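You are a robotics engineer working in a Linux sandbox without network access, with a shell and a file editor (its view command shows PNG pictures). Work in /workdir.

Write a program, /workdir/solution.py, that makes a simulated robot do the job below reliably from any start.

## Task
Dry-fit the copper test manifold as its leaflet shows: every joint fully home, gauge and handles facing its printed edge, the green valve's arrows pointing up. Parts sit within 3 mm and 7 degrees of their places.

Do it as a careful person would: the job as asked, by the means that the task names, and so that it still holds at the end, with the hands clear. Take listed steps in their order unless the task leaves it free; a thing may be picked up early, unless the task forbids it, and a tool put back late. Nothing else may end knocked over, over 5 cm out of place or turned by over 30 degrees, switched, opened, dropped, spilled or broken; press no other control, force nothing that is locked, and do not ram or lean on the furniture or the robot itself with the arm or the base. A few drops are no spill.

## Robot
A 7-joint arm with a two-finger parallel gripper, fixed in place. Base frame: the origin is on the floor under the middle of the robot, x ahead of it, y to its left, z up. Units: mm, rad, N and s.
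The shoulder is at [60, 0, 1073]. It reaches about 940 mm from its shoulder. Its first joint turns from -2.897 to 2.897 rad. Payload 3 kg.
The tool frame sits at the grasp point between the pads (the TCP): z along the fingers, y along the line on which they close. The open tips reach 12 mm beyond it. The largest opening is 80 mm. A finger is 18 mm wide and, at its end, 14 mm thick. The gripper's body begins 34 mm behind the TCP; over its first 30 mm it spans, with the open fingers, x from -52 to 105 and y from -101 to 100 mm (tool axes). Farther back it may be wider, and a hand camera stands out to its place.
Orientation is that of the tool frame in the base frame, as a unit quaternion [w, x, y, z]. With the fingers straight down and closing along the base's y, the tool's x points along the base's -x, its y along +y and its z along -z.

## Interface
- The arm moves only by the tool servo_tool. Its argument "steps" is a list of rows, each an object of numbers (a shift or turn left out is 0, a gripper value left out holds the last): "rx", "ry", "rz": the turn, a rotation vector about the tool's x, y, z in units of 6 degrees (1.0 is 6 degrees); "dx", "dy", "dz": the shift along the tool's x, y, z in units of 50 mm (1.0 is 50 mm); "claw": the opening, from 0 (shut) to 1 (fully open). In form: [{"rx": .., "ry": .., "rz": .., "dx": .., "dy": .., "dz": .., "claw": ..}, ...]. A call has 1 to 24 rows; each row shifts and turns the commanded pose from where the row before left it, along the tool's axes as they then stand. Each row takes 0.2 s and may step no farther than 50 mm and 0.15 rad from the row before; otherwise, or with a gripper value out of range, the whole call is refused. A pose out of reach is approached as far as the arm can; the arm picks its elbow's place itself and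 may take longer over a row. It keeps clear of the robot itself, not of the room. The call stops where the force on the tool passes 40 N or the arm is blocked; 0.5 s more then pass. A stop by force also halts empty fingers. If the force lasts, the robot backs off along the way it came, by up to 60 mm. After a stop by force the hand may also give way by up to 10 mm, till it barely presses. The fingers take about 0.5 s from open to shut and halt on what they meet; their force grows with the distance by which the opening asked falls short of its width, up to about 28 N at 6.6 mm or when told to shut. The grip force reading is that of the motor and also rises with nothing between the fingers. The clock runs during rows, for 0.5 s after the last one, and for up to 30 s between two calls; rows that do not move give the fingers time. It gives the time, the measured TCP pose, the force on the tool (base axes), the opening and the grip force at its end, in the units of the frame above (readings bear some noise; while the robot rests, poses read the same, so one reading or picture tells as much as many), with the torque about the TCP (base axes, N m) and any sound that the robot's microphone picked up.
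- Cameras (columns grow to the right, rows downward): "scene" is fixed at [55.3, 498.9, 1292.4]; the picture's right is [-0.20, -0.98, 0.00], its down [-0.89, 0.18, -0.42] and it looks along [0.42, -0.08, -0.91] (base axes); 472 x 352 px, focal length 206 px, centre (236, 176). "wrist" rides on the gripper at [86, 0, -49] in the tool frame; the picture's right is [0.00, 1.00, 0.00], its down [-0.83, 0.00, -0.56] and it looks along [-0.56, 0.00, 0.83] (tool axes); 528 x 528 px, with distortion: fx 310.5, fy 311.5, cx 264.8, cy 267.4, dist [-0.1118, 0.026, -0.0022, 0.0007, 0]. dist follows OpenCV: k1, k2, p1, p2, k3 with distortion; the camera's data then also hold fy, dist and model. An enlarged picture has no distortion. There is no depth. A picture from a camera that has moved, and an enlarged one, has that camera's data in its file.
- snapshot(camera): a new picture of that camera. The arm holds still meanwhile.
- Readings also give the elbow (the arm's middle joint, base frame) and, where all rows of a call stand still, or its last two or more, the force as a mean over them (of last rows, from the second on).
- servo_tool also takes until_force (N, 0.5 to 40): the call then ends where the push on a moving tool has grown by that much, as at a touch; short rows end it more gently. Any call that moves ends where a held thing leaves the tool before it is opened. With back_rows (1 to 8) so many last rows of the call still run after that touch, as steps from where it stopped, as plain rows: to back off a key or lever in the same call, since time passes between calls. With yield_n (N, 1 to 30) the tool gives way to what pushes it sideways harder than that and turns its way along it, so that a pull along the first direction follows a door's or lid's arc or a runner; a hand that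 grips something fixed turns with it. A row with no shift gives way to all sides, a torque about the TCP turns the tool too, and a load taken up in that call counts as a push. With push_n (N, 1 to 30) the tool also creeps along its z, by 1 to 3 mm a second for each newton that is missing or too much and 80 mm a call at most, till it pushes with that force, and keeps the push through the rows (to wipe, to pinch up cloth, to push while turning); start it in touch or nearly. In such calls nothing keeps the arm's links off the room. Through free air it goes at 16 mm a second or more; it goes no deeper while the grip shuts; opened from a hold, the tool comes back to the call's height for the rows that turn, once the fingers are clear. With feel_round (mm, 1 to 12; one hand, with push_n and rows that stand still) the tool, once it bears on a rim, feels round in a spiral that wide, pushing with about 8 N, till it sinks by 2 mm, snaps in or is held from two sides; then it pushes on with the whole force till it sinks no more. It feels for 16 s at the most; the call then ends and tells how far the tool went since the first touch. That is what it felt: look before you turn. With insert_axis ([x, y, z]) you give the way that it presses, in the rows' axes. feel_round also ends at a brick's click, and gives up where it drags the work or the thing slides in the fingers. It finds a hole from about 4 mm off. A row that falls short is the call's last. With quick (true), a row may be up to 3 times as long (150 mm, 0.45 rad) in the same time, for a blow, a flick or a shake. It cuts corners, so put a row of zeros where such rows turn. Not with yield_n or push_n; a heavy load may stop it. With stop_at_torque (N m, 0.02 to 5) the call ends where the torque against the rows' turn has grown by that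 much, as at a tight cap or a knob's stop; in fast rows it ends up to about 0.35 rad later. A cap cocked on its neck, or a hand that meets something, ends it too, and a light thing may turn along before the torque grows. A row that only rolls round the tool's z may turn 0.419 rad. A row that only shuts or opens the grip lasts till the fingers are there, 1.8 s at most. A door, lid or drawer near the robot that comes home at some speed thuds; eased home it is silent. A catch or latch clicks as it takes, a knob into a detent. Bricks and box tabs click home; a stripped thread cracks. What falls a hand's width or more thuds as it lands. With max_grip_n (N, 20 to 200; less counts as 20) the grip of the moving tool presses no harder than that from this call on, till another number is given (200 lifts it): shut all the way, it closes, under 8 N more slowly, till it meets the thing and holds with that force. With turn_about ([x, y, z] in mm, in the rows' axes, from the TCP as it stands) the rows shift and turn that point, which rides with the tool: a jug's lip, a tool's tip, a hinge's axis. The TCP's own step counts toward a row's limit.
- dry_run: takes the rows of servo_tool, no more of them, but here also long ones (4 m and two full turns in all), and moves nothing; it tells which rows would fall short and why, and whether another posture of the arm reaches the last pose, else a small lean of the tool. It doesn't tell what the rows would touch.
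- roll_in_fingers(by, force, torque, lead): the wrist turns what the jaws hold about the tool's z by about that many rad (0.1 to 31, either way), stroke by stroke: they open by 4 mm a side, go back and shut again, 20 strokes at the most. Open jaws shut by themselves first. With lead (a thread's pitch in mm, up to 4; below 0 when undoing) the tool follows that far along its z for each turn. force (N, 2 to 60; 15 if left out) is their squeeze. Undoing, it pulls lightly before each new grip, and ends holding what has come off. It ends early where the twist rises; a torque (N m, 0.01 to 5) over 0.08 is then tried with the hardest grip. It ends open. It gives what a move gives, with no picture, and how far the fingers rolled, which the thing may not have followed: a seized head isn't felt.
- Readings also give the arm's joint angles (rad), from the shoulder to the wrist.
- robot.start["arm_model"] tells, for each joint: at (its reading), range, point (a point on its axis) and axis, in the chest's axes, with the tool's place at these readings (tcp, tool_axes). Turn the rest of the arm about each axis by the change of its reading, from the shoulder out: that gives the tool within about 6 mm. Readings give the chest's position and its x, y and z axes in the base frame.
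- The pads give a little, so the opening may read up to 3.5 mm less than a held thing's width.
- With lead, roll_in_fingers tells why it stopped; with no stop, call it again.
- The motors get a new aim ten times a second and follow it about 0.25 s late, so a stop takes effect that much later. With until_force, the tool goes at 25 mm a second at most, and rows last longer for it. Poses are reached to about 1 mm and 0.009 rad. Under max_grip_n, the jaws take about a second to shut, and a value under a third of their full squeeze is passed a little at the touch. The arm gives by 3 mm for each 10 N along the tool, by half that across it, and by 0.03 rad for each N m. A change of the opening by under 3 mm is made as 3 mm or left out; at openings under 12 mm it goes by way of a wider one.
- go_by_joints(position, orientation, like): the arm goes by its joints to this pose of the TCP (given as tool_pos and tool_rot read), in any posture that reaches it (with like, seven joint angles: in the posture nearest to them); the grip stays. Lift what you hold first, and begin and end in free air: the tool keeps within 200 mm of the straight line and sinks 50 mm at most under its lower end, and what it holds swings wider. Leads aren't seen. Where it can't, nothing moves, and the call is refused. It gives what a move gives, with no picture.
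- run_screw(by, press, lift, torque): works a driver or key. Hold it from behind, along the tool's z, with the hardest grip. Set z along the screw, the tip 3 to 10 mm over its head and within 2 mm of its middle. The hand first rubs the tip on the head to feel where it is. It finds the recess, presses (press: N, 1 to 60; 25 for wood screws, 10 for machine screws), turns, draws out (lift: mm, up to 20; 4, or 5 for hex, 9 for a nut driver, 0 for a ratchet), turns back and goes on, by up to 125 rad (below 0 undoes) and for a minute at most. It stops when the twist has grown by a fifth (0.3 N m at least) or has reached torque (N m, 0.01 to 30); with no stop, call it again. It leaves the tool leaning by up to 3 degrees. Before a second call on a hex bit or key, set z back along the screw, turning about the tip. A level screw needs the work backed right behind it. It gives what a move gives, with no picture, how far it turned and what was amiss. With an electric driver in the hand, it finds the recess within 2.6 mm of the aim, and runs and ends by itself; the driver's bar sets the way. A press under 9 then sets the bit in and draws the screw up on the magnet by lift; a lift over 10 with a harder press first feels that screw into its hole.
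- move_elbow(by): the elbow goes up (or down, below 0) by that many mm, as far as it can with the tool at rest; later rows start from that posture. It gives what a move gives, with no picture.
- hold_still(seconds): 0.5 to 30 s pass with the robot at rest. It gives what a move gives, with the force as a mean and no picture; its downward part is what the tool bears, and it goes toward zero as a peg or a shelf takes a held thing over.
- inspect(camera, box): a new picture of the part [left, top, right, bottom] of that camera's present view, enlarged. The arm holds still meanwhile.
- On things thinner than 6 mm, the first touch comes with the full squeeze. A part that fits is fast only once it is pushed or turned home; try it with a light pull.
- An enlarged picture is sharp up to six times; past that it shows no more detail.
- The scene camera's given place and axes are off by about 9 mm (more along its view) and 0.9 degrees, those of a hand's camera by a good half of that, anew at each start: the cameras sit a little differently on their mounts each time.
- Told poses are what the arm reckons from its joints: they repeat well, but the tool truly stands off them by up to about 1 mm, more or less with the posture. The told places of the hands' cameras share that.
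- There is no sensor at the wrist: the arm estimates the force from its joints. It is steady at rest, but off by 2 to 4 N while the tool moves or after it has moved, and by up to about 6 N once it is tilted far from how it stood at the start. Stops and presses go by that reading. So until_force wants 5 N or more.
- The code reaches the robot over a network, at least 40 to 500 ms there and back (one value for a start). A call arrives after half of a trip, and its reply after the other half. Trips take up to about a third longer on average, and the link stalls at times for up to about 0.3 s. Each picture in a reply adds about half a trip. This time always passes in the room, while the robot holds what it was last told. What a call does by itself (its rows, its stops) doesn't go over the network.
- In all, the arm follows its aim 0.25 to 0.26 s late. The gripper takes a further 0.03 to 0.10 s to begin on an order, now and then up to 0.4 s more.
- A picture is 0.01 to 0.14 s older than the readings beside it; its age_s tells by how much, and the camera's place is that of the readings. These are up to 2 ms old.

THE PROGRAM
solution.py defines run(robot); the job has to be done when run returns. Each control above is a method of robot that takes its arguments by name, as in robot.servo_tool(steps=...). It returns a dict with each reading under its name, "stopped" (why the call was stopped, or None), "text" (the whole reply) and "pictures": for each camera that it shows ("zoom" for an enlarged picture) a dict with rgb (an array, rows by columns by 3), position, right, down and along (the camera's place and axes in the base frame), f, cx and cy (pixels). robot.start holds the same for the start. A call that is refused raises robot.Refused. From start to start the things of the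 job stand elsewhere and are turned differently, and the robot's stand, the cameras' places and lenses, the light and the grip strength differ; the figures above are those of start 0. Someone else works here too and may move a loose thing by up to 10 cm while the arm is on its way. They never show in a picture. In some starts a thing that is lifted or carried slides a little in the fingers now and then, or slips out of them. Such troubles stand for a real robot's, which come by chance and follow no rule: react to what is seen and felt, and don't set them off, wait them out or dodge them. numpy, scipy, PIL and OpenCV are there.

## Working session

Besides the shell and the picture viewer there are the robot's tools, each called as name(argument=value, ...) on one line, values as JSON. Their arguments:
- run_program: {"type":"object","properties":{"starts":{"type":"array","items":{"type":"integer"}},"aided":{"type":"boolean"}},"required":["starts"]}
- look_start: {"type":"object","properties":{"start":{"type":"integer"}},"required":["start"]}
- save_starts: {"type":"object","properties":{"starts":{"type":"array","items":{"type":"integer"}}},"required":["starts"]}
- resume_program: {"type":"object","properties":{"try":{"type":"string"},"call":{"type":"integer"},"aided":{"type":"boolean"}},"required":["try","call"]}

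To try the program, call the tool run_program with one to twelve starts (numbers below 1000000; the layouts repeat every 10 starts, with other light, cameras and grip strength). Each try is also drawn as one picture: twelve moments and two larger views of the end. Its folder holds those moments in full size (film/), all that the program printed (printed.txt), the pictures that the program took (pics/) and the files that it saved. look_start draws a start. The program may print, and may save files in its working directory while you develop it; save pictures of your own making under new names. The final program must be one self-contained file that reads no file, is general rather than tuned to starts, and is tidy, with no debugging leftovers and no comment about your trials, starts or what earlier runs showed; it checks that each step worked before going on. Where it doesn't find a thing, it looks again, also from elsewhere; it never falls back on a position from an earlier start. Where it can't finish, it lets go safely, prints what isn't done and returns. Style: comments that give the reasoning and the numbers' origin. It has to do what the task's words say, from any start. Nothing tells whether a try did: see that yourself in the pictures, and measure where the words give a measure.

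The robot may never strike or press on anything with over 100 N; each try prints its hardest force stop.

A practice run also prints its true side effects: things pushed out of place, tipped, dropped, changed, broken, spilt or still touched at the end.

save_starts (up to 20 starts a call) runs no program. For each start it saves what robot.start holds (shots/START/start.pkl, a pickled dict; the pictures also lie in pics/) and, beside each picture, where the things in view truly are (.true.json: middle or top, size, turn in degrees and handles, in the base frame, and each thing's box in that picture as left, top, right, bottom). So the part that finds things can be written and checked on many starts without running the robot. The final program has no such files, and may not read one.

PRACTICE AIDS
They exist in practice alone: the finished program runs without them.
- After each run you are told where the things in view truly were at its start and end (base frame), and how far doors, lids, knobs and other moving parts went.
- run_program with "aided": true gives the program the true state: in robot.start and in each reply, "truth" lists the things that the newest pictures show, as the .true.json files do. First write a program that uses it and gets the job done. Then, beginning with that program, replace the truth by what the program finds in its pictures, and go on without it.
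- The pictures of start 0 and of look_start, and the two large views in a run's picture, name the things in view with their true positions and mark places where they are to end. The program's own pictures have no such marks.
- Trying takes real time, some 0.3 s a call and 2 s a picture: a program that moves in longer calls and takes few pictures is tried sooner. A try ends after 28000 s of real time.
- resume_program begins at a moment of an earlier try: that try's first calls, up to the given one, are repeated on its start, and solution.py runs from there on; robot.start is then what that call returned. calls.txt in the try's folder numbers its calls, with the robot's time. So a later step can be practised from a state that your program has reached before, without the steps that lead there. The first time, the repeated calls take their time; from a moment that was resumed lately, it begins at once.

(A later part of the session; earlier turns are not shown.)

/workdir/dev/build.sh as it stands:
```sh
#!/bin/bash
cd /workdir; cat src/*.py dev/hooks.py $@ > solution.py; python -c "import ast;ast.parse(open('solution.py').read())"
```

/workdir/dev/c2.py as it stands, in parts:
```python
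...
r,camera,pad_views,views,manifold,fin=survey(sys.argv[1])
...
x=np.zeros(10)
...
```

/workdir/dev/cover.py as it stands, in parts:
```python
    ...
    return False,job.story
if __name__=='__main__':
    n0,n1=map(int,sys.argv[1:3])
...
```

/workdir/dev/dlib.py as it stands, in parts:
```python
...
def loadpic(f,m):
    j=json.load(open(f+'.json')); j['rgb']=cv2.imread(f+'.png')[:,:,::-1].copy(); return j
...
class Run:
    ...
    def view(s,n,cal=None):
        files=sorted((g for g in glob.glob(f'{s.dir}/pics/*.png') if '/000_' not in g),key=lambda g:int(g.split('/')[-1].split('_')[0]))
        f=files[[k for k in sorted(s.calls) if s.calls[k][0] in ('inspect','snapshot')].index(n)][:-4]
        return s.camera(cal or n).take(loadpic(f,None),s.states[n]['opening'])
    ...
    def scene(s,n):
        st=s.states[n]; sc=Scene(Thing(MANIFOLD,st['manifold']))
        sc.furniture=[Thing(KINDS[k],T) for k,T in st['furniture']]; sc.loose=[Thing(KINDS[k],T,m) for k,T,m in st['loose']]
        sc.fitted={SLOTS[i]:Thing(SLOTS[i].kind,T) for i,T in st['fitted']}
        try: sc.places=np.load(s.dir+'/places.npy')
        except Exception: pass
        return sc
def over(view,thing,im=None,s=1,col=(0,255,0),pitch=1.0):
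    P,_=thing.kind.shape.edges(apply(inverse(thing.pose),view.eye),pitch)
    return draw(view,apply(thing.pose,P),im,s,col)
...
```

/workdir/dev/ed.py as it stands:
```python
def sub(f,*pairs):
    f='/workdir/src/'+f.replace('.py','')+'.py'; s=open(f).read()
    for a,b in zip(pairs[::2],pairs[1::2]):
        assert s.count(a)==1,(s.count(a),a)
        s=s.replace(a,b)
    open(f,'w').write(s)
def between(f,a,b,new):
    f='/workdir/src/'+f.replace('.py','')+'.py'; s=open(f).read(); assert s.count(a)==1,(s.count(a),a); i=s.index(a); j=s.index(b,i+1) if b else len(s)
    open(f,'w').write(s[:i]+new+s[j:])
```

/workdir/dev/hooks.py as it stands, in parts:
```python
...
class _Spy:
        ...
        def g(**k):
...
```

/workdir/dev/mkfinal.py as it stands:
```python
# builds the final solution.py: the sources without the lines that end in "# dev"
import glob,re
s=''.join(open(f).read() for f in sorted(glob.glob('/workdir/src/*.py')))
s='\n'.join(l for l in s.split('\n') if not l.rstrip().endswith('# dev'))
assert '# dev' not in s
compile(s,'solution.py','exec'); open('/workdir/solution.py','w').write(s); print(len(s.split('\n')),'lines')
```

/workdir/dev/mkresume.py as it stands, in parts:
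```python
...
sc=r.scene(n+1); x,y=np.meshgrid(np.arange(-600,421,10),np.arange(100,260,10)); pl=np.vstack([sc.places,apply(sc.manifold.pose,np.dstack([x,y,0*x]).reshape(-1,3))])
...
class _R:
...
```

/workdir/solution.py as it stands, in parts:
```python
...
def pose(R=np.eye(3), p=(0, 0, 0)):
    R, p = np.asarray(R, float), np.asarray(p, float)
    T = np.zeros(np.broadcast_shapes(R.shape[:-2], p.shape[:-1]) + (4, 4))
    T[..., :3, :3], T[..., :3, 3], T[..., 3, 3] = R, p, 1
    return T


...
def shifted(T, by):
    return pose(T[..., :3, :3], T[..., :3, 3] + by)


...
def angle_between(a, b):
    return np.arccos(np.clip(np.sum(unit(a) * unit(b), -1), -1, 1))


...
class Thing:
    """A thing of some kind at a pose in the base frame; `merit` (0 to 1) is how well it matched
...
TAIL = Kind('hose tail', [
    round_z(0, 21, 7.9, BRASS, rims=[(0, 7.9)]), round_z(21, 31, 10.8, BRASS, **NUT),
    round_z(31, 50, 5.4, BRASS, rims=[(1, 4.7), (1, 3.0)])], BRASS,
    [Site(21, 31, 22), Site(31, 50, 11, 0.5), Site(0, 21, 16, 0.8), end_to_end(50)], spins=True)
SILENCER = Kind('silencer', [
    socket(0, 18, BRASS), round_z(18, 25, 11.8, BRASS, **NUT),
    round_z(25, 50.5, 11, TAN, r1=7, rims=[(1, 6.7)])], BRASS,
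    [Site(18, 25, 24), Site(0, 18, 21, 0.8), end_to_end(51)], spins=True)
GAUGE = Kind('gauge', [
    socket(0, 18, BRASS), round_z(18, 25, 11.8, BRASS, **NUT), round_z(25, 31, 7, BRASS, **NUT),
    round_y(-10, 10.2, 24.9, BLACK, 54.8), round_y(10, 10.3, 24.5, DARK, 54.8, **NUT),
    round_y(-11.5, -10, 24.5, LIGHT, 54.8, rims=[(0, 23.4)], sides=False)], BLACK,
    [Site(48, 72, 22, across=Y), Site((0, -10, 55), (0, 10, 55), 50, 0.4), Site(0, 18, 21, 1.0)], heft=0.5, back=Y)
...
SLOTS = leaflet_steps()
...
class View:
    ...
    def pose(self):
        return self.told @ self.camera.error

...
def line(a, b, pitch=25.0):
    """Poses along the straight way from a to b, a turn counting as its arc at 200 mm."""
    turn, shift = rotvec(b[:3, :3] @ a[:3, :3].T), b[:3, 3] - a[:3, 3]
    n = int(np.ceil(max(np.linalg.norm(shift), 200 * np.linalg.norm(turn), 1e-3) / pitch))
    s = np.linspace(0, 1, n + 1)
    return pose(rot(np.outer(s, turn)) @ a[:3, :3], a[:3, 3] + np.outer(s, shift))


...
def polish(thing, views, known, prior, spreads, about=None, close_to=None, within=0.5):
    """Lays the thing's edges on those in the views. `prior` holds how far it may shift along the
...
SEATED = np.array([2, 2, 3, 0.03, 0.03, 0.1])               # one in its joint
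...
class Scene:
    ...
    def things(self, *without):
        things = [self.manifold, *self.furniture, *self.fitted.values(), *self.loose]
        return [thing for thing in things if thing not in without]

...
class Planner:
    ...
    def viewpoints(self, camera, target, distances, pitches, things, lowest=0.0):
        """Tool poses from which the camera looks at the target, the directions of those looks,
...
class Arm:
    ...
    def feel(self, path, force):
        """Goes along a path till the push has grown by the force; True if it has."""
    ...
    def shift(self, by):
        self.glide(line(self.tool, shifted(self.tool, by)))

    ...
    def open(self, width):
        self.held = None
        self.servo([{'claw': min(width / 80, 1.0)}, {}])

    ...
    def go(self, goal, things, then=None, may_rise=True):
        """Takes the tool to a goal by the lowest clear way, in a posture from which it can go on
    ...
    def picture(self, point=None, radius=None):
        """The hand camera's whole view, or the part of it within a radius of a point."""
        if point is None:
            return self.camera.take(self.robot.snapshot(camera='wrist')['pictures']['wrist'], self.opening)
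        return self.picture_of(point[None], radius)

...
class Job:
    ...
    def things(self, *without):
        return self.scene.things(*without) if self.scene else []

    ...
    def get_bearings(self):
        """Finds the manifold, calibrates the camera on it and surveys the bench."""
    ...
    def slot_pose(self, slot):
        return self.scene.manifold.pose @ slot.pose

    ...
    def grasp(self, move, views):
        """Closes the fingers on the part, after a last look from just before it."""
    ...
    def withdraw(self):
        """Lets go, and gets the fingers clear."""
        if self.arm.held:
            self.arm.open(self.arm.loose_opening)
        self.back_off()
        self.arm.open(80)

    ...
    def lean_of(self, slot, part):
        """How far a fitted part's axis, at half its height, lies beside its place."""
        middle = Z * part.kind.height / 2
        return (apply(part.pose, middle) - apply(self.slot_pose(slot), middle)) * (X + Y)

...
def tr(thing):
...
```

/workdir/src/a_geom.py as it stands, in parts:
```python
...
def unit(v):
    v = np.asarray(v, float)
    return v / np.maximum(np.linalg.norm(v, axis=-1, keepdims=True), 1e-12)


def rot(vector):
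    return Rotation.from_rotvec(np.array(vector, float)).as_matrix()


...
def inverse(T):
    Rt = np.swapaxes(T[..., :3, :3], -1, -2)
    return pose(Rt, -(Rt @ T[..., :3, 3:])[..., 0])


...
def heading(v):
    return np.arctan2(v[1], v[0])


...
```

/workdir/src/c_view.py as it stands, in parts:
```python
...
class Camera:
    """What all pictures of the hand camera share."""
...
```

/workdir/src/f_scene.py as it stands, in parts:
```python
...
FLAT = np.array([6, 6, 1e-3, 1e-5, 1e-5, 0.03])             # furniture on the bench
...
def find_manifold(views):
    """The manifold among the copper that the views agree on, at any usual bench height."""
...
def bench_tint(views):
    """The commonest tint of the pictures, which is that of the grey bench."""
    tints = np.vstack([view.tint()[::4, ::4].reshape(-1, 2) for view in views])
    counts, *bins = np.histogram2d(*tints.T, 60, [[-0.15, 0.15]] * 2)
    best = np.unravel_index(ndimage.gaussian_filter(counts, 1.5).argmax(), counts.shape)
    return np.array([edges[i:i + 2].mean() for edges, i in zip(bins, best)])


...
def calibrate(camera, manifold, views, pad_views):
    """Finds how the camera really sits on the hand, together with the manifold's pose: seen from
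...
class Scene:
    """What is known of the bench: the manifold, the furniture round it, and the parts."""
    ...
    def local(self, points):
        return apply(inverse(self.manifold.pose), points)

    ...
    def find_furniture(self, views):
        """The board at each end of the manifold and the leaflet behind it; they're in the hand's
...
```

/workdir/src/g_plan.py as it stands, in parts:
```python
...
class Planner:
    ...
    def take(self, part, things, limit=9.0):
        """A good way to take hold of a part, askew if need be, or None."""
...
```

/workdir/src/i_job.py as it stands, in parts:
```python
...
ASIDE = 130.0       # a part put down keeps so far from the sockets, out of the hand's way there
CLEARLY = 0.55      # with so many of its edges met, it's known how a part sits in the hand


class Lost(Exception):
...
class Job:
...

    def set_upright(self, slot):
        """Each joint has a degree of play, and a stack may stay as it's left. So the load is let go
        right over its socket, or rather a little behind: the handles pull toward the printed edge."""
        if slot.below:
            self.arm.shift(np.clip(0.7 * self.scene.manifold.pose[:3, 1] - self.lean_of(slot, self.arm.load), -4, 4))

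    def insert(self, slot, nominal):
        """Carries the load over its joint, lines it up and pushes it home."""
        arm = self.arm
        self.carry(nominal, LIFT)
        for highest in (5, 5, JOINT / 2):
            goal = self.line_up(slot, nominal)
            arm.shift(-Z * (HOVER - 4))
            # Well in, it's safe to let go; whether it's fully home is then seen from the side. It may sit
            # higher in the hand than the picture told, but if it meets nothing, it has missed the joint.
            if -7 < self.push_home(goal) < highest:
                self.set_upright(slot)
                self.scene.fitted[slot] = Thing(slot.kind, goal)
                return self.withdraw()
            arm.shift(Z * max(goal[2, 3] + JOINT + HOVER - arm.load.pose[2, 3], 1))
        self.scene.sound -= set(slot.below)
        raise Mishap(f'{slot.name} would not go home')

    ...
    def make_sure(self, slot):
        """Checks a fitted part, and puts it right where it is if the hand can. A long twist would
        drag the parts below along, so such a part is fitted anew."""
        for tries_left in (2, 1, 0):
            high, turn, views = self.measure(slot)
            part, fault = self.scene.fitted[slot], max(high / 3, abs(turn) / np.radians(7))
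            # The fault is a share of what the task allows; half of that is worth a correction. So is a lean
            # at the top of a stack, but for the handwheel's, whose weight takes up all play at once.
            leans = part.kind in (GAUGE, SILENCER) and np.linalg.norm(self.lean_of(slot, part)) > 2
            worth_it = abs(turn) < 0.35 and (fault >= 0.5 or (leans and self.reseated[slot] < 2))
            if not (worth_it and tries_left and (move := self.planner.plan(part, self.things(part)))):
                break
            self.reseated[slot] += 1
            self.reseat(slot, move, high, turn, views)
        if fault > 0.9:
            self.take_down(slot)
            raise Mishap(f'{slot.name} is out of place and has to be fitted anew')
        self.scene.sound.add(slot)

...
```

```bash
cd /workdir && python dev/mkresume.py 048_start3313 604 && cat >> solution.py <<'EOF'

def _exp(job):
    job.get_bearings(); arm, sc = job.arm, job.scene; ey = sc.manifold.pose[:3, 1]; R = sc.manifold.pose[:3, :3]
    spots = {}
    def look(slot):
        part = sc.fitted[slot]
        if slot not in spots:
            poses, looks, costs = job.planner.viewpoints(arm.camera, part.centre, (230, 320), (25, 40), job.things())
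            side = np.abs(looks @ ey)
            order = np.argsort(costs + 4 * side); spots[slot] = [poses[order[0]]]
            far = angle_between(looks, looks[order[0]])
            spots[slot].append(poses[np.argmin(costs + 3 * np.abs(far - 1.1))])
        views = []
        for T in spots[slot]:
            arm.go(T, job.things()); views.append(arm.picture(job.slot_pose(slot)[:3, 3] + 25 * Z, 60))
        seen = polish(Thing(part.kind, part.pose), views, job.things(part), SEATED, (2, 1.2, 0.6)); sc.fitted[slot] = seen
        return views, job.lean_of(slot, seen) @ R, tr(Thing(seen.kind, job.slot_pose(slot)))
    def trial(slot, views, aim, mode):
        part = sc.fitted[slot]; move = job.planner.plan(part, job.things(part))
        if move is None: print('no grip', slot.name); return None
        job.grasp(move, views)
        def press(f): arm.feel(line(arm.tool, shifted(arm.tool, -Z * 7), 1), f)
        def aside(a): arm.shift(np.clip(a * ey - job.lean_of(slot, arm.load), -7, 7))
        if mode == 'ps': press(7); aside(aim)
        if mode == 's': aside(aim)
        if mode == 'sp': aside(aim); press(15)
        if mode == 'ls': arm.shift(2 * Z); aside(aim); press(7)
        f = np.array(arm.now['force']) @ R; at = job.lean_of(slot, arm.load) @ R
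        sc.fitted[slot] = Thing(part.kind, part.pose); job.withdraw()
        views, lean, t = look(slot)
        print(slot.name[4:12], mode, aim, 'w', move.width, 'held at', at[:2].round(1), 'f', f.round(0), '->', lean[:2].round(2), t[:18], flush=True)
        return views
    for kind in (GAUGE, SILENCER, TAIL):
        slot = [s for s in SLOTS if s.kind is kind][0]
        views, lean, t = look(slot); print(slot.name, lean[:2].round(2), t[:18])
        plan = [(-4, 'ps'), (0.7, 'ps'), (0.7, 'ps'), (-4, 'ps'), (3, 'ps'), (-4, 'ps'), (0.7, 'sp'), (-4, 'ps'), (3, 'sp'), (-4, 'ps'), (3, 's'), (5, 's'), (1, 'ls')]
        for aim, mode in plan if kind is GAUGE else [(-4, 'ps'), (0.7, 'ps'), (3, 'ps'), (3, 'sp'), (3, 's'), (1, 'ls')]:
            try: views = trial(slot, views, aim, mode)
            except Mishap as e: print(e); return
            if views is None: break
        arm.robot.hold_still(seconds=30); arm.robot.hold_still(seconds=30); print('later', look(slot)[1][:2].round(2))
def run(robot): _exp(Job(_R(robot)))
EOF
python -c "import ast;ast.parse(open('/workdir/solution.py').read())"; cp solution.py dev/exp_lean.py
```

```text
(no output)
```

resume_program(try="048_start3313", call=604, aided=true)

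```text
start 3313: the program ran to its end; ended at 2049 s after 425 calls; force stops 0; side effects: none; picture: runs/049_start3313/film.png
truly, at the start (base frame, mm): short copper riser middle [667.0, 527.0, 755.0], turned 35.0 degrees; blue ball cock middle [464.0, 105.0, 760.0], turned 128.0 degrees; short copper riser middle [516.0, 585.0, 755.0], turned -134.0 degrees; manifold gauge middle [677.0, -32.0, 770.0], turned 105.0 degrees; medium copper riser middle [646.0, 422.0, 785.0], turned -79.0 degrees; wheel valve middle [637.0, -114.0, 765.0], turned -62.0 degrees; hose tail middle [428.0, 573.0, 740.0], turned 17.0 degrees; medium copper riser middle [636.0, 476.0, 785.0], turned -79.0 degrees; check valve middle [608.0, -256.0, 759.0], turned -3.0 degrees; short copper riser middle [381.0, 298.0, 755.0], turned 74.0 degrees; return bend middle [559.0, 139.0, 774.0], turned 70.0 degrees; long copper riser middle [626.0, 530.0, 821.0], turned -79.0 degrees; short copper riser middle [680.0, 284.0, 755.0], turned -157.0 degrees; blue ball cock middle [732.0, -247.0, 760.0], turned 17.0 degrees; air silencer middle [650.0, 116.0, 774.0], turned 85.0 degrees; pipe board middle [543.0, 459.0, 747.0], turned -79.0 degrees
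truly, at the end (base frame, mm): short copper riser middle [610.0, 20.0, 871.0], turned 70.0 degrees; blue ball cock middle [601.0, 320.0, 834.0], turned -90.0 degrees; short copper riser middle [610.0, 20.0, 797.0], turned -105.0 degrees; manifold gauge middle [609.0, 320.0, 918.0], turned -101.0 degrees; medium copper riser middle [609.0, 245.0, 810.0], turned -174.0 degrees; wheel valve middle [585.0, 242.0, 856.0], turned -84.0 degrees; hose tail middle [607.0, 244.0, 892.0], turned -107.0 degrees; medium copper riser middle [610.0, 170.0, 809.0], turned -127.0 degrees; check valve middle [610.0, 170.0, 858.0], turned -138.0 degrees; short copper riser middle [610.0, 320.0, 871.0], turned 40.0 degrees; return bend middle [389.0, 209.0, 763.0], turned 67.0 degrees; long copper riser middle [610.0, 95.0, 845.0], turned -96.0 degrees; short copper riser middle [610.0, 320.0, 797.0], turned -152.0 degrees; blue ball cock middle [601.0, 20.0, 834.0], turned -91.0 degrees; short copper riser middle [610.0, 170.0, 894.0], turned -99.0 degrees; air silencer middle [609.0, 20.0, 903.0], turned 44.0 degrees
 ov ps -4 w 22.0 held at [-0.  -3.6] f [-2.  3.  3.] -> [-1.29 -2.23] T:[-2.7  1.5  0.3]
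gauge ov ps 0.7 w 22.0 held at [0.  0.2] f [-2. -2.  6.] -> [-0.3  -1.47] T:[-0.7  0.5  0.3]
gauge ov ps 0.7 w 22.0 held at [ 0.  -0.1] f [-3. -1.  2.] -> [-1.35 -2.58] T:[-2.7  1.5  0.3]
gauge ov ps -4 w 22.0 held at [ 0.1 -4.2] f [-1.  4.  3.] -> [-1.81 -2.61] T:[-2.7  1.5  0.3]
gauge ov ps 3 w 22.0 held at [0.1 1.6] f [-4. -5.  6.] -> [-0.77 -1.34] T:[-0.7  0.5  0.3]
gauge ov ps -4 w 22.0 held at [ 0.5 -3.8] f [-5. -0.  3.] -> [-1.54 -2.39] T:[-2.7  1.5  0.3]
gauge ov sp 0.7 w 22.0 held at [-1.   1.2] f [-0. -4. 14.] -> [-0.33 -1.67] T:[-0.7  0.5  0.3]
gauge ov ps -4 w 22.0 held at [ 0.5 -4.4] f [-2.  3.  3.] -> [-1.77 -2.28] T:[-2.7  1.5  0.3]
gauge ov sp 3 w 22.0 held at [-0.9  3.1] f [-4. -3. 11.] -> [-0.54 -1.36] T:[-0.7  0.5  0.3]
gauge ov ps -4 w 22.0 held at [-0.2 -4.2] f [-2.  4.  2.] -> [-1.52 -2.59] T:[-2.7  1.5  0.3]
gauge ov s 3 w 22.0 held at [-0.1  2.2] f [-4. -3.  2.] -> [-0.48 -0.94] T:[-0.7  0.5  0.3]
gauge ov s 5 w 22.0 held at [-0.4  3.1] f [-4. -3.  4.] -> [-0.32 -0.7 ] T:[-0.7  0.5  0.3]
gauge ov ls 1 w 22.0 held at [-0.6  1.2] f [-1. -1.  0.] -> [-0.58 -0.51] T:[-0.7  0.5  0.3]
later [-0.72 -0.16]
the silencer over socket 5 [-0.52 -1.66] T:[-1.6  0.5 -0.1]
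silencer ps -4 w 24.0 held at [-0.4 -3.9] f [-3.  2.  2.] -> [-0.54 -1.59] T:[-1.6  0.5 -0.1]
silencer ps 0.7 w 24.0 held at [-0.1 -0.3] f [-3. -0.  4.] -> [-0.66 -1.37] T:[-0.6  1.5 -0.1]
silencer ps 3 w 24.0 held at [0.2 2. ] f [-4. -1.  4.] -> [-0.13 -1.26] T:[-0.6  0.5 -0.1]
silencer sp 3 w 24.0 held at [-0.1  4.5] f [-2. -1. 16.] -> [-0.68 -1.43] T:[-0.6  1.5 -0.1]
silencer s 3 w 24.0 held at [0.9 2.8] f [-1. -2.  4.] -> [-0.53 -1.28] T:[-0.6  0.5 -0.1]
silencer ls 1 w 24.0 held at [-0.3  1.6] f [-2. -1.  3.] -> [ 0.33 -0.5 ] T:[-0.6  0.5 -0.1]
later [-0.08 -0.6 ]
the hose tail over socket 2 [-1.08 -3.63] T:[-2.7  1.5  0.1]
hose tai ps -4 w 22.0 held at [ 0. -4.] f [-6.  2.  0.] -> [ 0.13 -3.41] T:[-2.7  0.5  0.1]
hose tai ps 0.7 w 22.0 held at [-0.1 -0.5] f [-2. -0.  2.] -> [-0.88 -3.52] T:[-2.7  0.5  0.1]
hose tai ps 3 w 22.0 held at [-0.3  1.5] f [-2. -2.  2.] -> [-0.13 -3.69] T:[-2.7  0.5  0.1]
hose tai sp 3 w 22.0 held at [0.  3.4] f [-1. -5. 13.] -> [ 0.27 -3.4 ] T:[-2.7  0.5  0.1]
hose tai s 3 w 22.0 held at [0.5 1.8] f [-3. -3.  1.] -> [ 0.64 -3.6 ] T:[-2.7 -0.5  0.1]
hose tai ls 1 w 22.0 held at [-1.   1.4] f [-2.  1.  3.] -> [ 0.18 -3.11] T:[-2.7 -0.5  0.1]
later [-0.2  -3.59]
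```

```bash
cd /workdir/dev && cat > e1.py <<'EOF'
from ed import *
between('i_job',
"    def set_upright(self, slot):",
"    def insert(self, slot, nominal):",
'''    def set_upright(self, slot):
        """Each joint has a degree of play, and a stack may stay as it's left. So the load is let go
        over its socket, or rather behind it, since the handles pull toward the printed edge. On top
        of a ball cock's stack, it takes some 3 mm to rock all four joints back against that."""
        behind = 3 + self.reseated[slot] / 2 if slot.kind in OVER_COCKS else 0.7
        if slot.below:
            way = behind * self.scene.manifold.pose[:3, 1] - self.lean_of(slot, self.arm.load)
            self.arm.shift(unit(way) * min(np.linalg.norm(way), behind + 3.5))

''')
sub('i_job',
"""CLEARLY = 0.55      # with so many of its edges met, it's known how a part sits in the hand
""",
"""CLEARLY = 0.55      # with so many of its edges met, it's known how a part sits in the hand
OVER_COCKS = GAUGE, SILENCER    # the tops of the stacks that a ball cock's lever pulls on
""",
"""            leans = part.kind in (GAUGE, SILENCER) and""","""            leans = part.kind in OVER_COCKS and""",
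"(leans and self.reseated[slot] < 2))","(leans and self.reseated[slot] < 3))")
EOF
python e1.py; cd ..; grep -n "BOARD" -A7 src/b_models.py | sed -n 1,40p | cut -c1-170; grep -n "===== the silencer" -A12 runs/048_start3312/log.txt runs/044_start142/log.txt runs/040_start132/log.txt | grep "move\|grip\|early\|examine" | cut -d- -f3- | cut -c1-170
```

```text
179:PIPE_BOARD = Kind('pipe board', [Box((-82.5, -125, 0), (82.5, 125, 18), WOOD)] + pegs((-37.5, -90), (37.5, -90))
180-                  + [round_z(18, 33.5, 12, BLACK, x, y, rims=[(1, 12)], bore=8.5)
181-                     for x in (-55, 0, 55) for y in (-25, 35, 95)], WOOD)
182:FITTINGS_BOARD = Kind('fittings board', [Box((-85, -135, 0), (85, 135, 18), WOOD)] + pegs(
183-    (-39.5, 99), (45, 100), (-44, 30.5), (41, 35), (-45, -84), (40, -94.5)), WOOD)
184-# An A3 sheet that leans back by 30 degrees.
185-LEAFLET = Kind('leaflet', [Box((-210, 0, 5), (210, 3, 303), PAPER, pose(rot(-X * np.pi / 6)))], PAPER)
186-PARTS = (SHORT, MEDIUM, LONG, COCK, WHEEL, CHECK, TAIL, SILENCER, GAUGE, BEND)  # dev
187-
188-
189-class Slot:
[530 598s] examine silencer [277. -21.  44.] ((silencer [277. -21.  44.] 0.87 (((silen 475 0.87) (silen 183 0.33)) 2.00 0.95) T:[-0.3 -0.2 -0.5] yaw - tilt 0/0))
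[530 598s] move True 0.82 24.00 0 [-5. -0. 23.] lean (11 11)
[538 605s] grip 20.90 24.00 [ 1.06 -0.76  0.37]
[560 628s] examine gauge [ 337. -140.   58.] ((gauge [ 338. -140.   58.] 0.71 (((gauge 1622 0.71) (gauge 760 0.78)) 2.00 0.78) T:[-0.1  0.6 -0.1] yaw -0.4 tilt 0/0))
[560 630s] move True 0.13 22.00 0 [-11.  -0.  57.] lean (11 11)
[566 634s] grip 21.60 22.00 [0.32 0.12 0.92]
[506 632s] examine silencer [276. -21.  44.] ((silencer [276. -21.  44.] 0.79 (((silen 394 0.79) (silen 1 0.30)) 1.90 0.94) T:[ 1.   0.2 -0.8] yaw - tilt 0/0))
[506 632s] move True 0.82 24.00 0 [-5. -0. 23.] lean (11 11)
[512 637s] grip 21.10 24.00 [ 0.54 -0.68 -0.23]
[537 667s] examine gauge [ 337. -140.   58.] ((gauge [ 337. -140.   58.] 0.63 (((gauge 1267 0.63) (gauge 693 0.65)) 2.00 0.80) T:[0.6 1.1 0.2] yaw 0.2 tilt 0/1))
[537 669s] move True 0.13 22.00 0 [-11.  -0.  57.] lean (11 11)
[543 673s] grip 21.90 22.00 [ 0.06 -0.54 -0.63]
[486 778s] examine silencer [277. -21.  44.] ((silencer [277. -21.  43.] 0.82 (((silen 502 0.82) (silen 81 0.35)) 2.00 0.93) T:[ 0.2  0.6 -0.9] yaw - tilt 0/0))
[486 779s] move True 0.88 24.00 0 [-5. -0. 23.] lean (12 11)
[493 786s] grip 21.10 24.00 [ 0.31 -0.13 -0.59]
[518 811s] grip 24.00 24.00 [ 0.33  0.71 -1.13]
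[537 825s] grip 21.00 24.00 [-0.28 -0.5  -0.27]
[551 839s] examine gauge [ 337. -140.   57.] ((gauge [ 338. -140.   57.] 0.65 (((gauge 1372 0.65) (gauge 429 0.62)) 2.00 0.81) T:[0.7 1.4 0.3] yaw 0.1 tilt 0/1))
```

```bash
cd /workdir && python - <<'EOF'
import cv2,numpy as np
ims=[cv2.resize(cv2.imread(f'/workdir/runs/046_start212/pics/{n}_zoom.png'),(320,320),interpolation=cv2.INTER_AREA) for n in (885,887,889,899)]
cv2.imwrite('/workdir/view/a.png',np.hstack(ims))
EOF
cat runs/046_start212/pics/889_zoom.json | tr -d ' \n'
```

```text
{"position":[524.6,-344.1,887.7],"right":[-0.983,0.1839,0.002],"down":[0.1527,0.8096,0.5667],"along":[0.1026,0.5574,-0.824],"f":824.1,"cx":255.2,"cy":243.5,"age_s":0.036}
```

View /workdir/view/a.png

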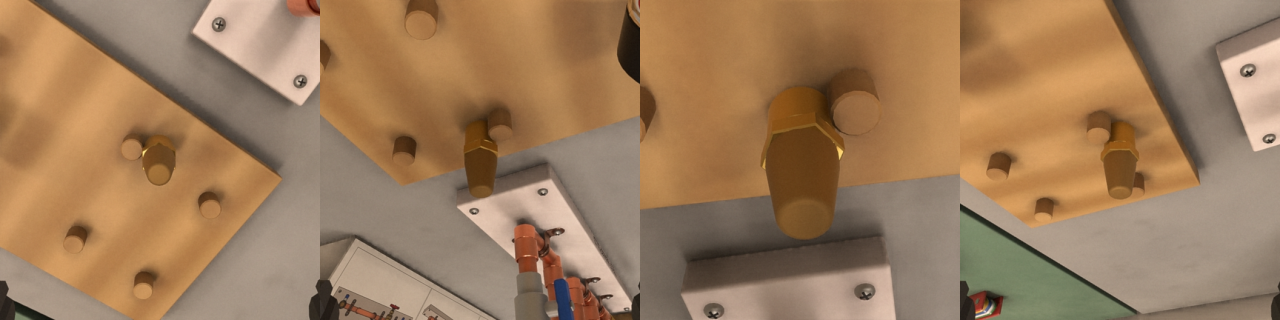

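```bash
cd /workdir && grep -n "def find_furniture" -A48 src/f_scene.py | cut -d- -f2- | cut -c1-150; grep -n "def pegs" -A4 src/b_models.py; cat > dev/k10.py <<'EOF'
import pickle,glob,numpy as np
def load(f):
    out=[]
    with open(f,'rb') as h:
        while True:
            try: out.append(pickle.load(h))
            except EOFError: return out
res={}
for d in sorted(glob.glob('/workdir/runs/0[34]*/')):
    try: S=load(d+'states.pkl'); T=load(d+'truth.pkl')
    except Exception: continue
    st=[s[3] for s in S if s[3].get('furniture')]
    if not st or len(S)<500 or 'furniture' in S[0][3]: continue
    out=[]
    for name,P in st[-1]['furniture']:
        t=[x for n,tt in T[:25] for x in (tt['things'] if isinstance(tt,dict) else tt) if x['name']==name]
        if t: out.append(f"{name[0]}{(np.degrees(np.arctan2(P[1,0],P[0,0]))-t[0]['yaw']+90)%360-90:.0f}")
    n=int(d.split('start')[1][:-1]); res.setdefault(n%10,[]).append('/'.join(sorted(out)))
for k in sorted(res): print(k,res[k])
EOF
python dev/k10.py
```

```text
226:    def find_furniture(self, views):
        """The board at each end of the manifold and the leaflet behind it; they're in the hand's
        way and hide parts."""
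        small, boards = [view.resized(0.4) for view in views], (PIPE_BOARD, FITTINGS_BOARD)
        for kinds, low, high in ((boards, (-520, -300, 18), (-100, 200, 30)), (boards, (100, -300, 18), (520, 200, 30)),
                                 ((LEAFLET,), (-350, 100, 20), (350, 280, 100))):
            kind, sheets = kinds[0], (Evidence(view, self.things()) for view in small)
            field = volume(sheets, [kind.mark], self.manifold.pose, low, high, 10)[0]
            seeds = apply(self.manifold.pose, low + np.argwhere(field > 0.25)[:, ::-1] * 10)
            if len(seeds) < 30:
                continue
            sheets = [Evidence(view, self.things()) for view in small if view.sees(seeds).mean() > 0.1]
            # All three stand roughly square to the manifold.
            turns = rot(np.outer(RANDOM.uniform(-0.6, 0.6, 3000), Z)) @ self.manifold.pose[:3, :3]
            guesses = guesses_at(kind, kind.mark, seeds, turns)
            guesses[:, 2, 3] = self.bench
            # The wall behind the bench is the colour of paper too.
            found, score = search(kind, sheets, guesses,
                                  lambda _, T: 1e4 * np.maximum(self.local(T[:, :3, 3])[:, 1] - high[1], 0),
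                                  free=[1, 1, 0, 0, 0, 1], keep=32)
            # The boards differ only in what stands on them, which takes the full pictures to see.
            options = [polish(Thing(kind, found @ pose(rot(Z * turn))), views, self.things(), FLAT, (5, 2, 1))
                       for kind in kinds for turn in ([0, np.pi] if kinds is boards else [0])]
            if score <= 0:
                continue
            # A board's top edge may be taken for its foot, which holds the fit some 6 mm off; so it's
            # begun again from beside the best place, for as long as that helps.
            best, before = max(options, key=lambda option: option.merit), 0.0
            while best.merit > before + 0.02:
                options = [polish(Thing(best.kind, best.pose @ pose(p=6 * side)), views, self.things(), FLAT, (3, 2, 1))
                           for side in (0 * X, X, -X, Y, -Y)]
                best, before = max([best, *options], key=lambda option: option.merit), best.merit
            self.furniture.append(best)

    def map_bench(self, views):
        """Finds where the bench is, by its plain grey; the floor and the next table are tinted."""
        x, y = np.meshgrid(np.arange(-620, 621, 10), np.arange(-420, 321, 10))
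        points = apply(self.manifold.pose, np.dstack([x, y, 0 * x]))
        seen = grey = 0
        for view in (view.resized(0.4) for view in views):
            bare = (view.clear() > 0) & np.isinf(view.render(self.things())[0])
            plain = bare & (np.linalg.norm(view.tint(), axis=2) < 0.07) & (view.rgb.max(2) > 50)
            uv = view.project(points)
            seen, grey = seen + sample(bare.astype(np.float32), uv), grey + sample(plain.astype(np.float32), uv)
        bench = ((seen > 0.9) & (grey > 0.5 * seen)) | (gap(points, self.things()) < 25)
        regions, _ = ndimage.label(ndimage.distance_transform_edt(np.pad(bench, 1))[1:-1, 1:-1] * 10 > 55)
        self.places = points[regions == regions[(x == 0) & (y == 0)]]

    def rested(self, part, views, known):
175:def pegs(*places):
176-    return [round_z(18, 34, 7, TAN, x, y, rims=[(1, 7)]) for x, y in places]
177-
178-
179-PIPE_BOARD = Kind('pipe board', [Box((-82.5, -125, 0), (82.5, 125, 18), WOOD)] + pegs((-37.5, -90), (37.5, -90))
0 ['', 'f0', 'f0', '']
1 ['', '', '']
2 ['', '', '', '']
3 ['p-0', '', 'f0/p-0', 'f-0/p-0', 'f180/p-0']
4 ['', 'f-0/p0', 'f-0/p0', '']
5 ['', 'f-0/p-0', '']
6 ['f0/p-0', '', 'f0/p-0']
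7 ['p-0', '', '']
8 ['', '']
9 ['', '', '']
```

```bash
cd /workdir/dev && cat f2.py | head -30; grep -n "^def polish" -A50 ../src/c_view.py ../src/e_search.py | cut -d- -f3- | cut -c1-150 | head -70; cat > k10.py <<'EOF'
import pickle,glob,numpy as np
def load(f):
    out=[]
    with open(f,'rb') as h:
        while True:
            try: out.append(pickle.load(h))
            except EOFError: return out
res={}
for d in sorted(glob.glob('/workdir/runs/0[34]*/')):
    try: S=load(d+'states.pkl')
    except Exception: continue
    st=[s[3] for s in S if s[3].get('furniture')]
    if not st or len(S)<500 or 'furniture' in S[0][3]: continue
    M=st[-1]['manifold']; out=[f"{name[0]}{(np.degrees(np.arctan2(P[1,0],P[0,0])-np.arctan2(M[1,0],M[0,0]))+90)%360-90:.0f}" for name,P in st[-1]['furniture'] if name!='leaflet']
    n=int(d.split('start')[1][:-1]); res.setdefault(n%10,[]).append(f'{n}:'+'/'.join(sorted(out)))
for k in sorted(res): print(k,*res[k])
EOF
python k10.py
```

```text
from c1 import *
for name in sys.argv[1:]:
    r,cam,pads,views,man,fin=survey(name); cam.error=fin
    n=int([l for l in open(r.dir+'/log.txt') if 'furniture' in l][0].split()[0][1:])
    sc=Scene(Thing(MANIFOLD,r.states[n+1]['manifold'])); t=time.time()
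    sc.find_furniture(views); sc.review(views, apply(sc.manifold.pose, (-40, -40, 55)), (1100, 560, 100)); sc.map_bench(views)
    print(name,time.time()-t,len(sc.loose),len(sc.needed()),{k.name:v for k,v in sc.missing().items()})
../src/e_search.py:152:def polish(thing, views, known, prior, spreads, about=None, close_to=None, within=0.5):
    """Lays the thing's edges on those in the views. `prior` holds how far it may shift along the
    axes of the frame `about` (else the base's, at its centre) and turn about them. Gives the new
    thing; its merit is the share of its edges that were met. With `close_to`, only the edges round
    that point are used."""
    kind = thing.kind
    centre, reach = (thing.centre, kind.shape.reach) if close_to is None else (close_to, 30)
    about = pose(p=centre) if about is None else about
    inner = inverse(about) @ thing.pose

    def moved(x):
        return about @ motion(x) @ inner

    sights = []
    for view in views:
        view = view.around(centre, reach + 8, min(view.scale(centre), 4.0))
        outline = outline_in(view, kind, known, max(1.5, reach / 50))
        sights.append(Sight(view, lambda x, outline=outline: outline(moved(x)),
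                            lambda x, into=inverse(view.pose): into @ moved(x)))
    x, met = align(sights, np.zeros(6), prior, spreads, within)
    # Nothing shows how a round part is turned about its axis, so that is left as it was.
    twist = rotvec((inverse(thing.pose) @ moved(x))[:3, :3])[2] * kind.spins
    return Thing(kind, moved(x) @ pose(rot(-Z * twist)), met)


def volume(sheets, colours, frame, low, high, pitch):
    """For each colour, its mean gain over the views at the points of a box in a frame, as an
    array by z, y and x. It's high only where the views agree that something new is there."""
    size = np.maximum(((np.array(high) - low) / pitch).astype(int), 1)
    total = np.zeros((len(colours) + 1,) + tuple(size[::-1]), np.float32)
    for sheet in sheets:
        maps = [*np.maximum(sheet.gain[colours], -0.3), sheet.clear.astype(np.float32)]
        maps = [cv2.merge(maps[i:i + 4]) for i in range(0, len(maps), 4)]
        P = sheet.view.matrix @ frame @ pose(np.eye(3) * pitch, low)
        u, v = np.meshgrid(np.arange(size[0]), np.arange(size[1]))
        for k in range(size[2]):
            H = np.column_stack([P[:, 0], P[:, 1], P[:, 3] + k * P[:, 2]])
            ahead = H[2, 0] * u + H[2, 1] * v + H[2, 2] > 50
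            layer = np.dstack([cv2.warpPerspective(m, H, tuple(size[:2]), flags=cv2.WARP_INVERSE_MAP) for m in maps])
            total[:, k] += np.moveaxis(layer, 2, 0) * ahead
    return total[:-1] / np.maximum(total[-1], 2.5)


def peaks(field, frame, low, pitch, least):
    """The field's local maxima as (value, point in the base frame), the highest first."""
    field = ndimage.gaussian_filter(field, 0.8)
    where = np.argwhere((field == ndimage.maximum_filter(field, 5)) & (field > least))
    found = zip(field[tuple(where.T)], apply(frame, low + where[:, ::-1] * pitch))
    return sorted(found, key=lambda peak: -peak[0])


0 110:f1/p-0 120:f1/p0 130:f1/p0 140:f1/p-0
1 101:f-3/p0 131:f-3/p0 141:f-3/p0
2 112:f-3/p-0 132:f-3/p-0 142:f-3/p-1 3312:f-3/p-0
3 103:f3/p11 113:f3/p11 133:f3/p11 143:f3/p11 3313:f183/p11
4 94:f4/p7 104:f4/p7 124:f4/p7 134:f4/p7 144:f4/p7
5 105:f6/p7 115:f6/p7 135:f6/p7
6 106:f0/p-6 126:f0/p-6 136:f0/p-6
7 117:f4/p-0 127:f4/p-0 137:f4/p0
8 118:f6/p-0 138:f6/p-0
9 109:f0/p8 129:f0/p8 139:f0/p8
```

```bash
cd /workdir/dev && grep -n "def over\|def draw\|def grid\|def view\|def scene" -A1 dlib.py | cut -c1-200; grep -n "===== the silencer" -A6 ../runs/048_start3312/log.txt | cut -c1-80; cat > k11.py <<'EOF'
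from dlib import *
ims=[]
for name,n in (('048_start3312',530),('044_start142',506)):
    r=Run(name); sc=r.scene(n+1)
    ks=[k for k in range(n-5,n+7) if r.states.get(k) and r.calls[k]=='inspect'] if isinstance(r.calls,dict) else [k for k in range(n-5,n+7) if 'inspect' in str(r.calls[k-1])]
    for k in ks[-2:]:
        v=r.view(k); im=over(v,sc.furniture); ims.append(cv2.resize(im,(320,320),interpolation=cv2.INTER_AREA))
cv2.imwrite('/workdir/view/a.png',np.hstack(ims)[...,::-1])
EOF
python k11.py 2>&1 | tail -3
```

```text
5:def draw(view,pts,im=None,s=2,col=(0,255,0),cam=False):
6-    if im is None: im=cv2.resize(view.rgb[:,:,::-1],None,fx=s,fy=s,interpolation=cv2.INTER_CUBIC)
--
11:def grid(ims,cols,name,flip=False):
12-    h=max(i.shape[0] for i in ims); w=max(i.shape[1] for i in ims)
--
85:    def view(s,n,cal=None):
86-        files=sorted((g for g in glob.glob(f'{s.dir}/pics/*.png') if '/000_' not in g),key=lambda g:int(g.split('/')[-1].split('_')[0]))
--
91:    def scene(s,n):
92-        st=s.states[n]; sc=Scene(Thing(MANIFOLD,st['manifold']))
--
98:def over(view,thing,im=None,s=1,col=(0,255,0),pitch=1.0):
99-    P,_=thing.kind.shape.edges(apply(inverse(thing.pose),view.eye),pitch)
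254:[525 592s] ===== the silencer over socket 5 1037.70
255-[530 598s] examine silencer [277. -21.  44.] ((silencer [277. -21.  44.] 0.8
256-[530 598s] move True 0.82 24.00 0 [-5. -0. 23.] lean (11 11)
257-[534 603s] pick [-0.09  0.24 -0.11] 0.81 0.76 1.00 0.94 T:[-0.2 -0.4 -0.4] y
258-[538 605s] grip 20.90 24.00 [ 1.06 -0.76  0.37]
259-[543 612s] load [ 0.04 -0.05 -0.37] [-0.39  0.41 -0.08] 0.74 0.74
260-[543 612s]     T:[-0.5 -1.  -0.2] yaw - tilt 1/1
--
266:[552 620s] ===== the silencer over socket 5 1088.20
267-[556 624s]    options (627.88 602.74) (0.93 0.93)
268-[556 624s] verify the silencer over socket 5 [-0.32 -0.97  0.2 ] [-0.24 -0.9
269-[556 624s] ===== the gauge over socket 1 1095.20
270-[560 628s] examine gauge [ 337. -140.   58.] ((gauge [ 338. -140.   58.] 0.7
271-[560 630s] move True 0.13 22.00 0 [-11.  -0.  57.] lean (11 11)
272-[562 631s] pick [ 0.13  0.1  -0.03] 0.73 0.84 1.00 0.80 T:[-0.3  0.5 -0. ] y
--
318:[647 716s] ===== the silencer over socket 5 1258.10
319-[651 720s]    options (515.34 588.03) (0.89 0.89)
320-[651 720s] verify the silencer over socket 5 [-0.24 -1.1   0.41] [-0.24 -0.9
321-[651 720s] ===== the gauge over socket 1 1266.10
322-[655 724s]    options (1221.23 1186.99) (0.86 0.83)
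323-[655 724s] verify the gauge over socket 1 [-0.16 -1.18  0.67] [-0.05 -0.88] 
324-[655 724s] ===== the return bend over socket 3 and 4 1274.00
    return _nx.concatenate(arrs, 1, dtype=dtype, casting=casting)
           ~~~~~~~~~~~~~~~^^^^^^^^^^^^^^^^^^^^^^^^^^^^^^^^^^^^^^^
ValueError: need at least one array to concatenate
```

```bash
cd /workdir/dev && sed -n 85,90p dlib.py | cut -c1-220; cat > k11.py <<'EOF'
from dlib import *
r=Run('048_start3312'); sc=r.scene(531); ims=[]
ks=[int(l.split()[0]) for l in open(r.dir+'/calls.txt') if l.split()[0].isdigit() and 525<int(l.split()[0])<536 and 'inspect' in l]
for k in ks:
    v=r.view(k); im=None
    for t in sc.furniture: im=over(v,t,im)
    ims.append(cv2.resize(im,(400,400),interpolation=cv2.INTER_AREA))
cv2.imwrite('/workdir/view/a.png',np.hstack(ims))
EOF
python k11.py 2>&1 | tail -3
```

```text
    def view(s,n,cal=None):
        files=sorted((g for g in glob.glob(f'{s.dir}/pics/*.png') if '/000_' not in g),key=lambda g:int(g.split('/')[-1].split('_')[0]))
        f=files[[k for k in sorted(s.calls) if s.calls[k][0] in ('inspect','snapshot')].index(n)][:-4]
        return s.camera(cal or n).take(loadpic(f,None),s.states[n]['opening'])
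    def load(s,n):
        st=s.states[n]; return Thing(KINDS[st['held'][0]],st['tool']@st['held'][1])
```

View /workdir/view/a.png

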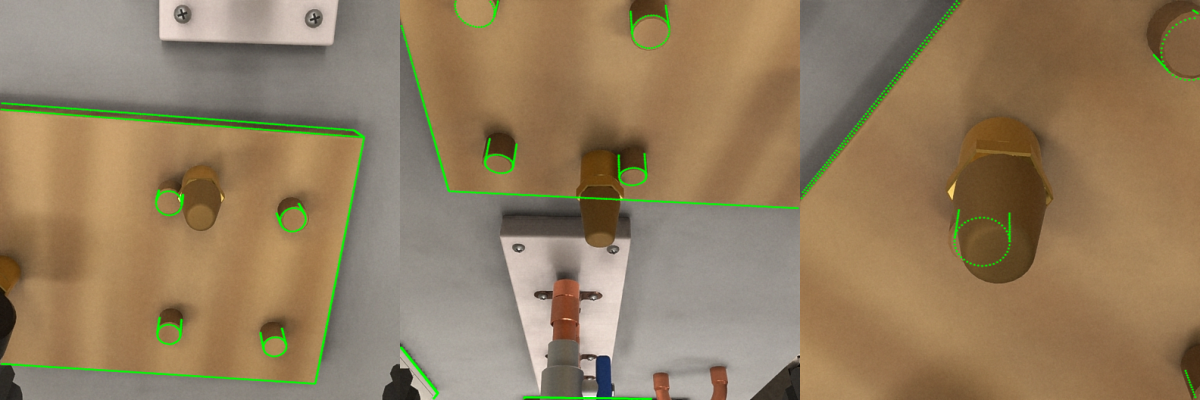

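```bash
cd /workdir/dev && grep -n "^def loadpic" -A5 dlib.py | cut -c1-200; cat > k12.py <<'EOF'
from dlib import *
import dlib
cv2.setNumThreads(1)
def replay(name,like):
    r=Run(like); in_tool=r.states[min(r.states)]['in_tool']; cam=Camera(in_tool)
    files=sorted((g for g in glob.glob(f'/workdir/runs/{name}/pics/*.png') if '/000_' not in g),key=lambda g:int(g.split('/')[-1].split('_')[0]))
    pads=[cam.take(loadpic(f[:-4],None),o) for f,o in zip(files[:2],(24,80))]; views=[]
    for f in files[2:]:
        if 'zoom' in f: break
        views.append(cam.take(loadpic(f[:-4],None),80))
    views=views[:18]
    cam.cast=cam.cast+bench_tint(views[:3]); man=find_manifold(views[:3]) or find_manifold(views[:7]); cam.cast=cam.cast+bench_tint(views)
    return Scene(calibrate(cam,man,views,pads)),views
if __name__=='__main__':
  for a in sys.argv[1:]:
    name,like=(a.split(':')*2)[:2]
    sc,views=replay(name,like); sc.find_furniture(views); M=sc.manifold.pose
    for t in sc.furniture[:2]:
        o=[polish(Thing(t.kind,t.pose@pose(rot(Z*a))),views,sc.things(t),FLAT,(2,1)).merit for a in (0,np.pi)]
        print(name,t.kind.name,sc.local(t.pose[:3,3]).round(1),round(np.degrees(heading((inverse(M)@t.pose)[:3,0]))),np.round(o,3),flush=True)
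EOF
export OMP_NUM_THREADS=1 OPENBLAS_NUM_THREADS=1; (python k12.py 047_start3312:048_start3312 048_start3313 > /tmp/c1.txt 2>&1 & python k12.py 046_start212:048_start3312 048_start3312 > /tmp/c2.txt 2>&1; wait); tail -n 8 /tmp/c1.txt /tmp/c2.txt
```

```text
68:def loadpic(f,m):
69-    j=json.load(open(f+'.json')); j['rgb']=cv2.imread(f+'.png')[:,:,::-1].copy(); return j
70-def survey(s):
71-    cam,vs=loadcal(f'/workdir/runs/009_start{s}/cal.pkl'); cam.error,cam.cast,M=pickle.load(open('/workdir/dev/cal9.pkl','rb'))[s]
72-    return cam,[v for v in vs if v.wide],M
73-KINDS={k.name:k for k in PARTS+(MANIFOLD,PIPE_BOARD,FITTINGS_BOARD,LEAFLET)}
==> /tmp/c1.txt <==
047_start3312 pipe board [-360.8  -48.8   -0. ] 0 [0.7  0.48]
047_start3312 fittings board [326.5 -70.6  -0. ] -3 [0.7  0.61]
manifold [619.47 168.44 726.58] -90.4 2.06 1.94
calibrate [ 1.97 -2.45  1.03] [11.54  3.32  1.92] [609.71 169.47 728.53] -90.04 0.77
calibrate [ 2.18 -1.36 -0.21] [12.44  3.05  1.62] [609.65 169.52 730.01] -90.03 0.75
pads 0.92
048_start3313 pipe board [-289.   -67.3   -0. ] 11 [0.68 0.46]
048_start3313 fittings board [ 308.1 -101.    -0. ] -177 [0.59 0.68]

==> /tmp/c2.txt <==
046_start212 pipe board [-361.2  -49.1   -0. ] 0 [0.66 0.44]
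046_start212 fittings board [327.3 -70.6  -0. ] 177 [0.57 0.65]
manifold [567.36  20.06 726.59] -89.79 2.12 1.82
calibrate [ 0.43 -4.9  -1.66] [-0.64 -2.31  2.04] [560.08  20.25 729.61] -89.93 0.84
calibrate [ 0.12 -3.85 -1.75] [ 1.56 -1.6   2.18] [560.07  20.38 729.79] -89.94 0.81
pads 0.98
048_start3312 pipe board [-360.7  -48.9   -0. ] 0 [0.69 0.48]
048_start3312 fittings board [326.5 -70.6  -0. ] -3 [0.7  0.61]
```

```bash
cd /workdir/dev && cat > e1.py <<'EOF'
from ed import *
between('f_scene',
"            # A board's top edge may be taken for its foot",
"                best, before = max([best, *options]",
'''            # A board's top edge may be taken for its foot. That holds the fit some 6 mm off, where the
            # pegs don't tell which way round it stands. So it's begun again from beside the best
            # place, and turned round, for as long as that helps.
            best, before = max(options, key=lambda option: option.merit), 0.0
            while best.merit > before + 0.02:
                options = [polish(Thing(best.kind, best.pose @ change), views, self.things(), FLAT, (3, 2, 1))
                           for change in (*pose(p=6 * np.array([0 * X, X, -X, Y, -Y])), pose(rot(Z * np.pi)))]
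''')
EOF
python e1.py; export OMP_NUM_THREADS=1 OPENBLAS_NUM_THREADS=1; (python k12.py 047_start3312:048_start3312 048_start3313 044_start140 044_start141 043_start135 043_start137 2>&1 | grep board > /tmp/c1.txt & python k12.py 046_start212:048_start3312 044_start144 043_start136 043_start138 043_start139 2>&1 | grep "board\|Error" > /tmp/c2.txt ; wait); cat /tmp/c1.txt /tmp/c2.txt; cd ..; bash dev/build.sh
```

```text
047_start3312 pipe board [-360.8  -48.8   -0. ] 0 [0.7  0.48]
047_start3312 fittings board [326.5 -70.6  -0. ] -3 [0.7  0.61]
048_start3313 pipe board [-289.   -67.3   -0. ] 11 [0.68 0.46]
048_start3313 fittings board [ 308.1 -101.    -0. ] 3 [0.68 0.59]
044_start140 pipe board [-314.3  -59.8   -0. ] 0 [0.69 0.47]
044_start140 fittings board [314.7 -55.8  -0. ] 1 [0.65 0.56]
044_start141 pipe board [-314.6  -60.2   -0. ] 0 [0.53 0.37]
044_start141 fittings board [341.1 -33.9  -0. ] -3 [0.66 0.58]
043_start135 pipe board [-287.7  -58.6   -0. ] 7 [0.71 0.47]
043_start135 fittings board [331.4 -65.4  -0. ] 6 [0.7  0.62]
043_start137 pipe board [-314.9  -59.9   -0. ] 0 [0.68 0.45]
043_start137 fittings board [326.8 -35.9  -0. ] 4 [0.64 0.55]
046_start212 pipe board [-361.2  -49.1   -0. ] 0 [0.66 0.44]
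046_start212 fittings board [327.3 -70.6  -0. ] -3 [0.65 0.57]
044_start144 pipe board [-307.3  -30.6   -0. ] 7 [0.72 0.5 ]
044_start144 fittings board [314.7 -51.1  -0. ] 4 [0.66 0.57]
043_start136 pipe board [-310.9   -5.8   -0. ] -6 [0.55 0.35]
043_start136 fittings board [320.3 -60.   -0. ] 0 [0.61 0.54]
043_start138 pipe board [-314.7  -59.8   -0. ] 0 [0.69 0.46]
043_start138 fittings board [302.1 -26.4  -0. ] 6 [0.67 0.58]
043_start139 pipe board [-280.5  -85.1   -0. ] 8 [0.66 0.43]
043_start139 fittings board [320.  -59.8  -0. ] 0 [0.67 0.57]
```

```bash
cd /workdir && cp -r src dev/bak/src_049 && python dev/mkfinal.py && python dev/lint.py; grep -n "def set_upright" -A9 solution.py; cp solution.py dev/bak/final_050.py
```

```text
2754 lines
long lines []
unused def run
[]
2504:    def set_upright(self, slot):
2505-        """Each joint has a degree of play, and a stack may stay as it's left. So the load is let go
2506-        over its socket, or rather behind it, since the handles pull toward the printed edge. On top
2507-        of a ball cock's stack, it takes some 3 mm to rock all four joints back against that."""
2508-        behind = 3 + self.reseated[slot] / 2 if slot.kind in OVER_COCKS else 0.7
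2509-        if slot.below:
2510-            way = behind * self.scene.manifold.pose[:3, 1] - self.lean_of(slot, self.arm.load)
2511-            self.arm.shift(unit(way) * min(np.linalg.norm(way), behind + 3.5))
2512-
2513-    def insert(self, slot, nominal):
```

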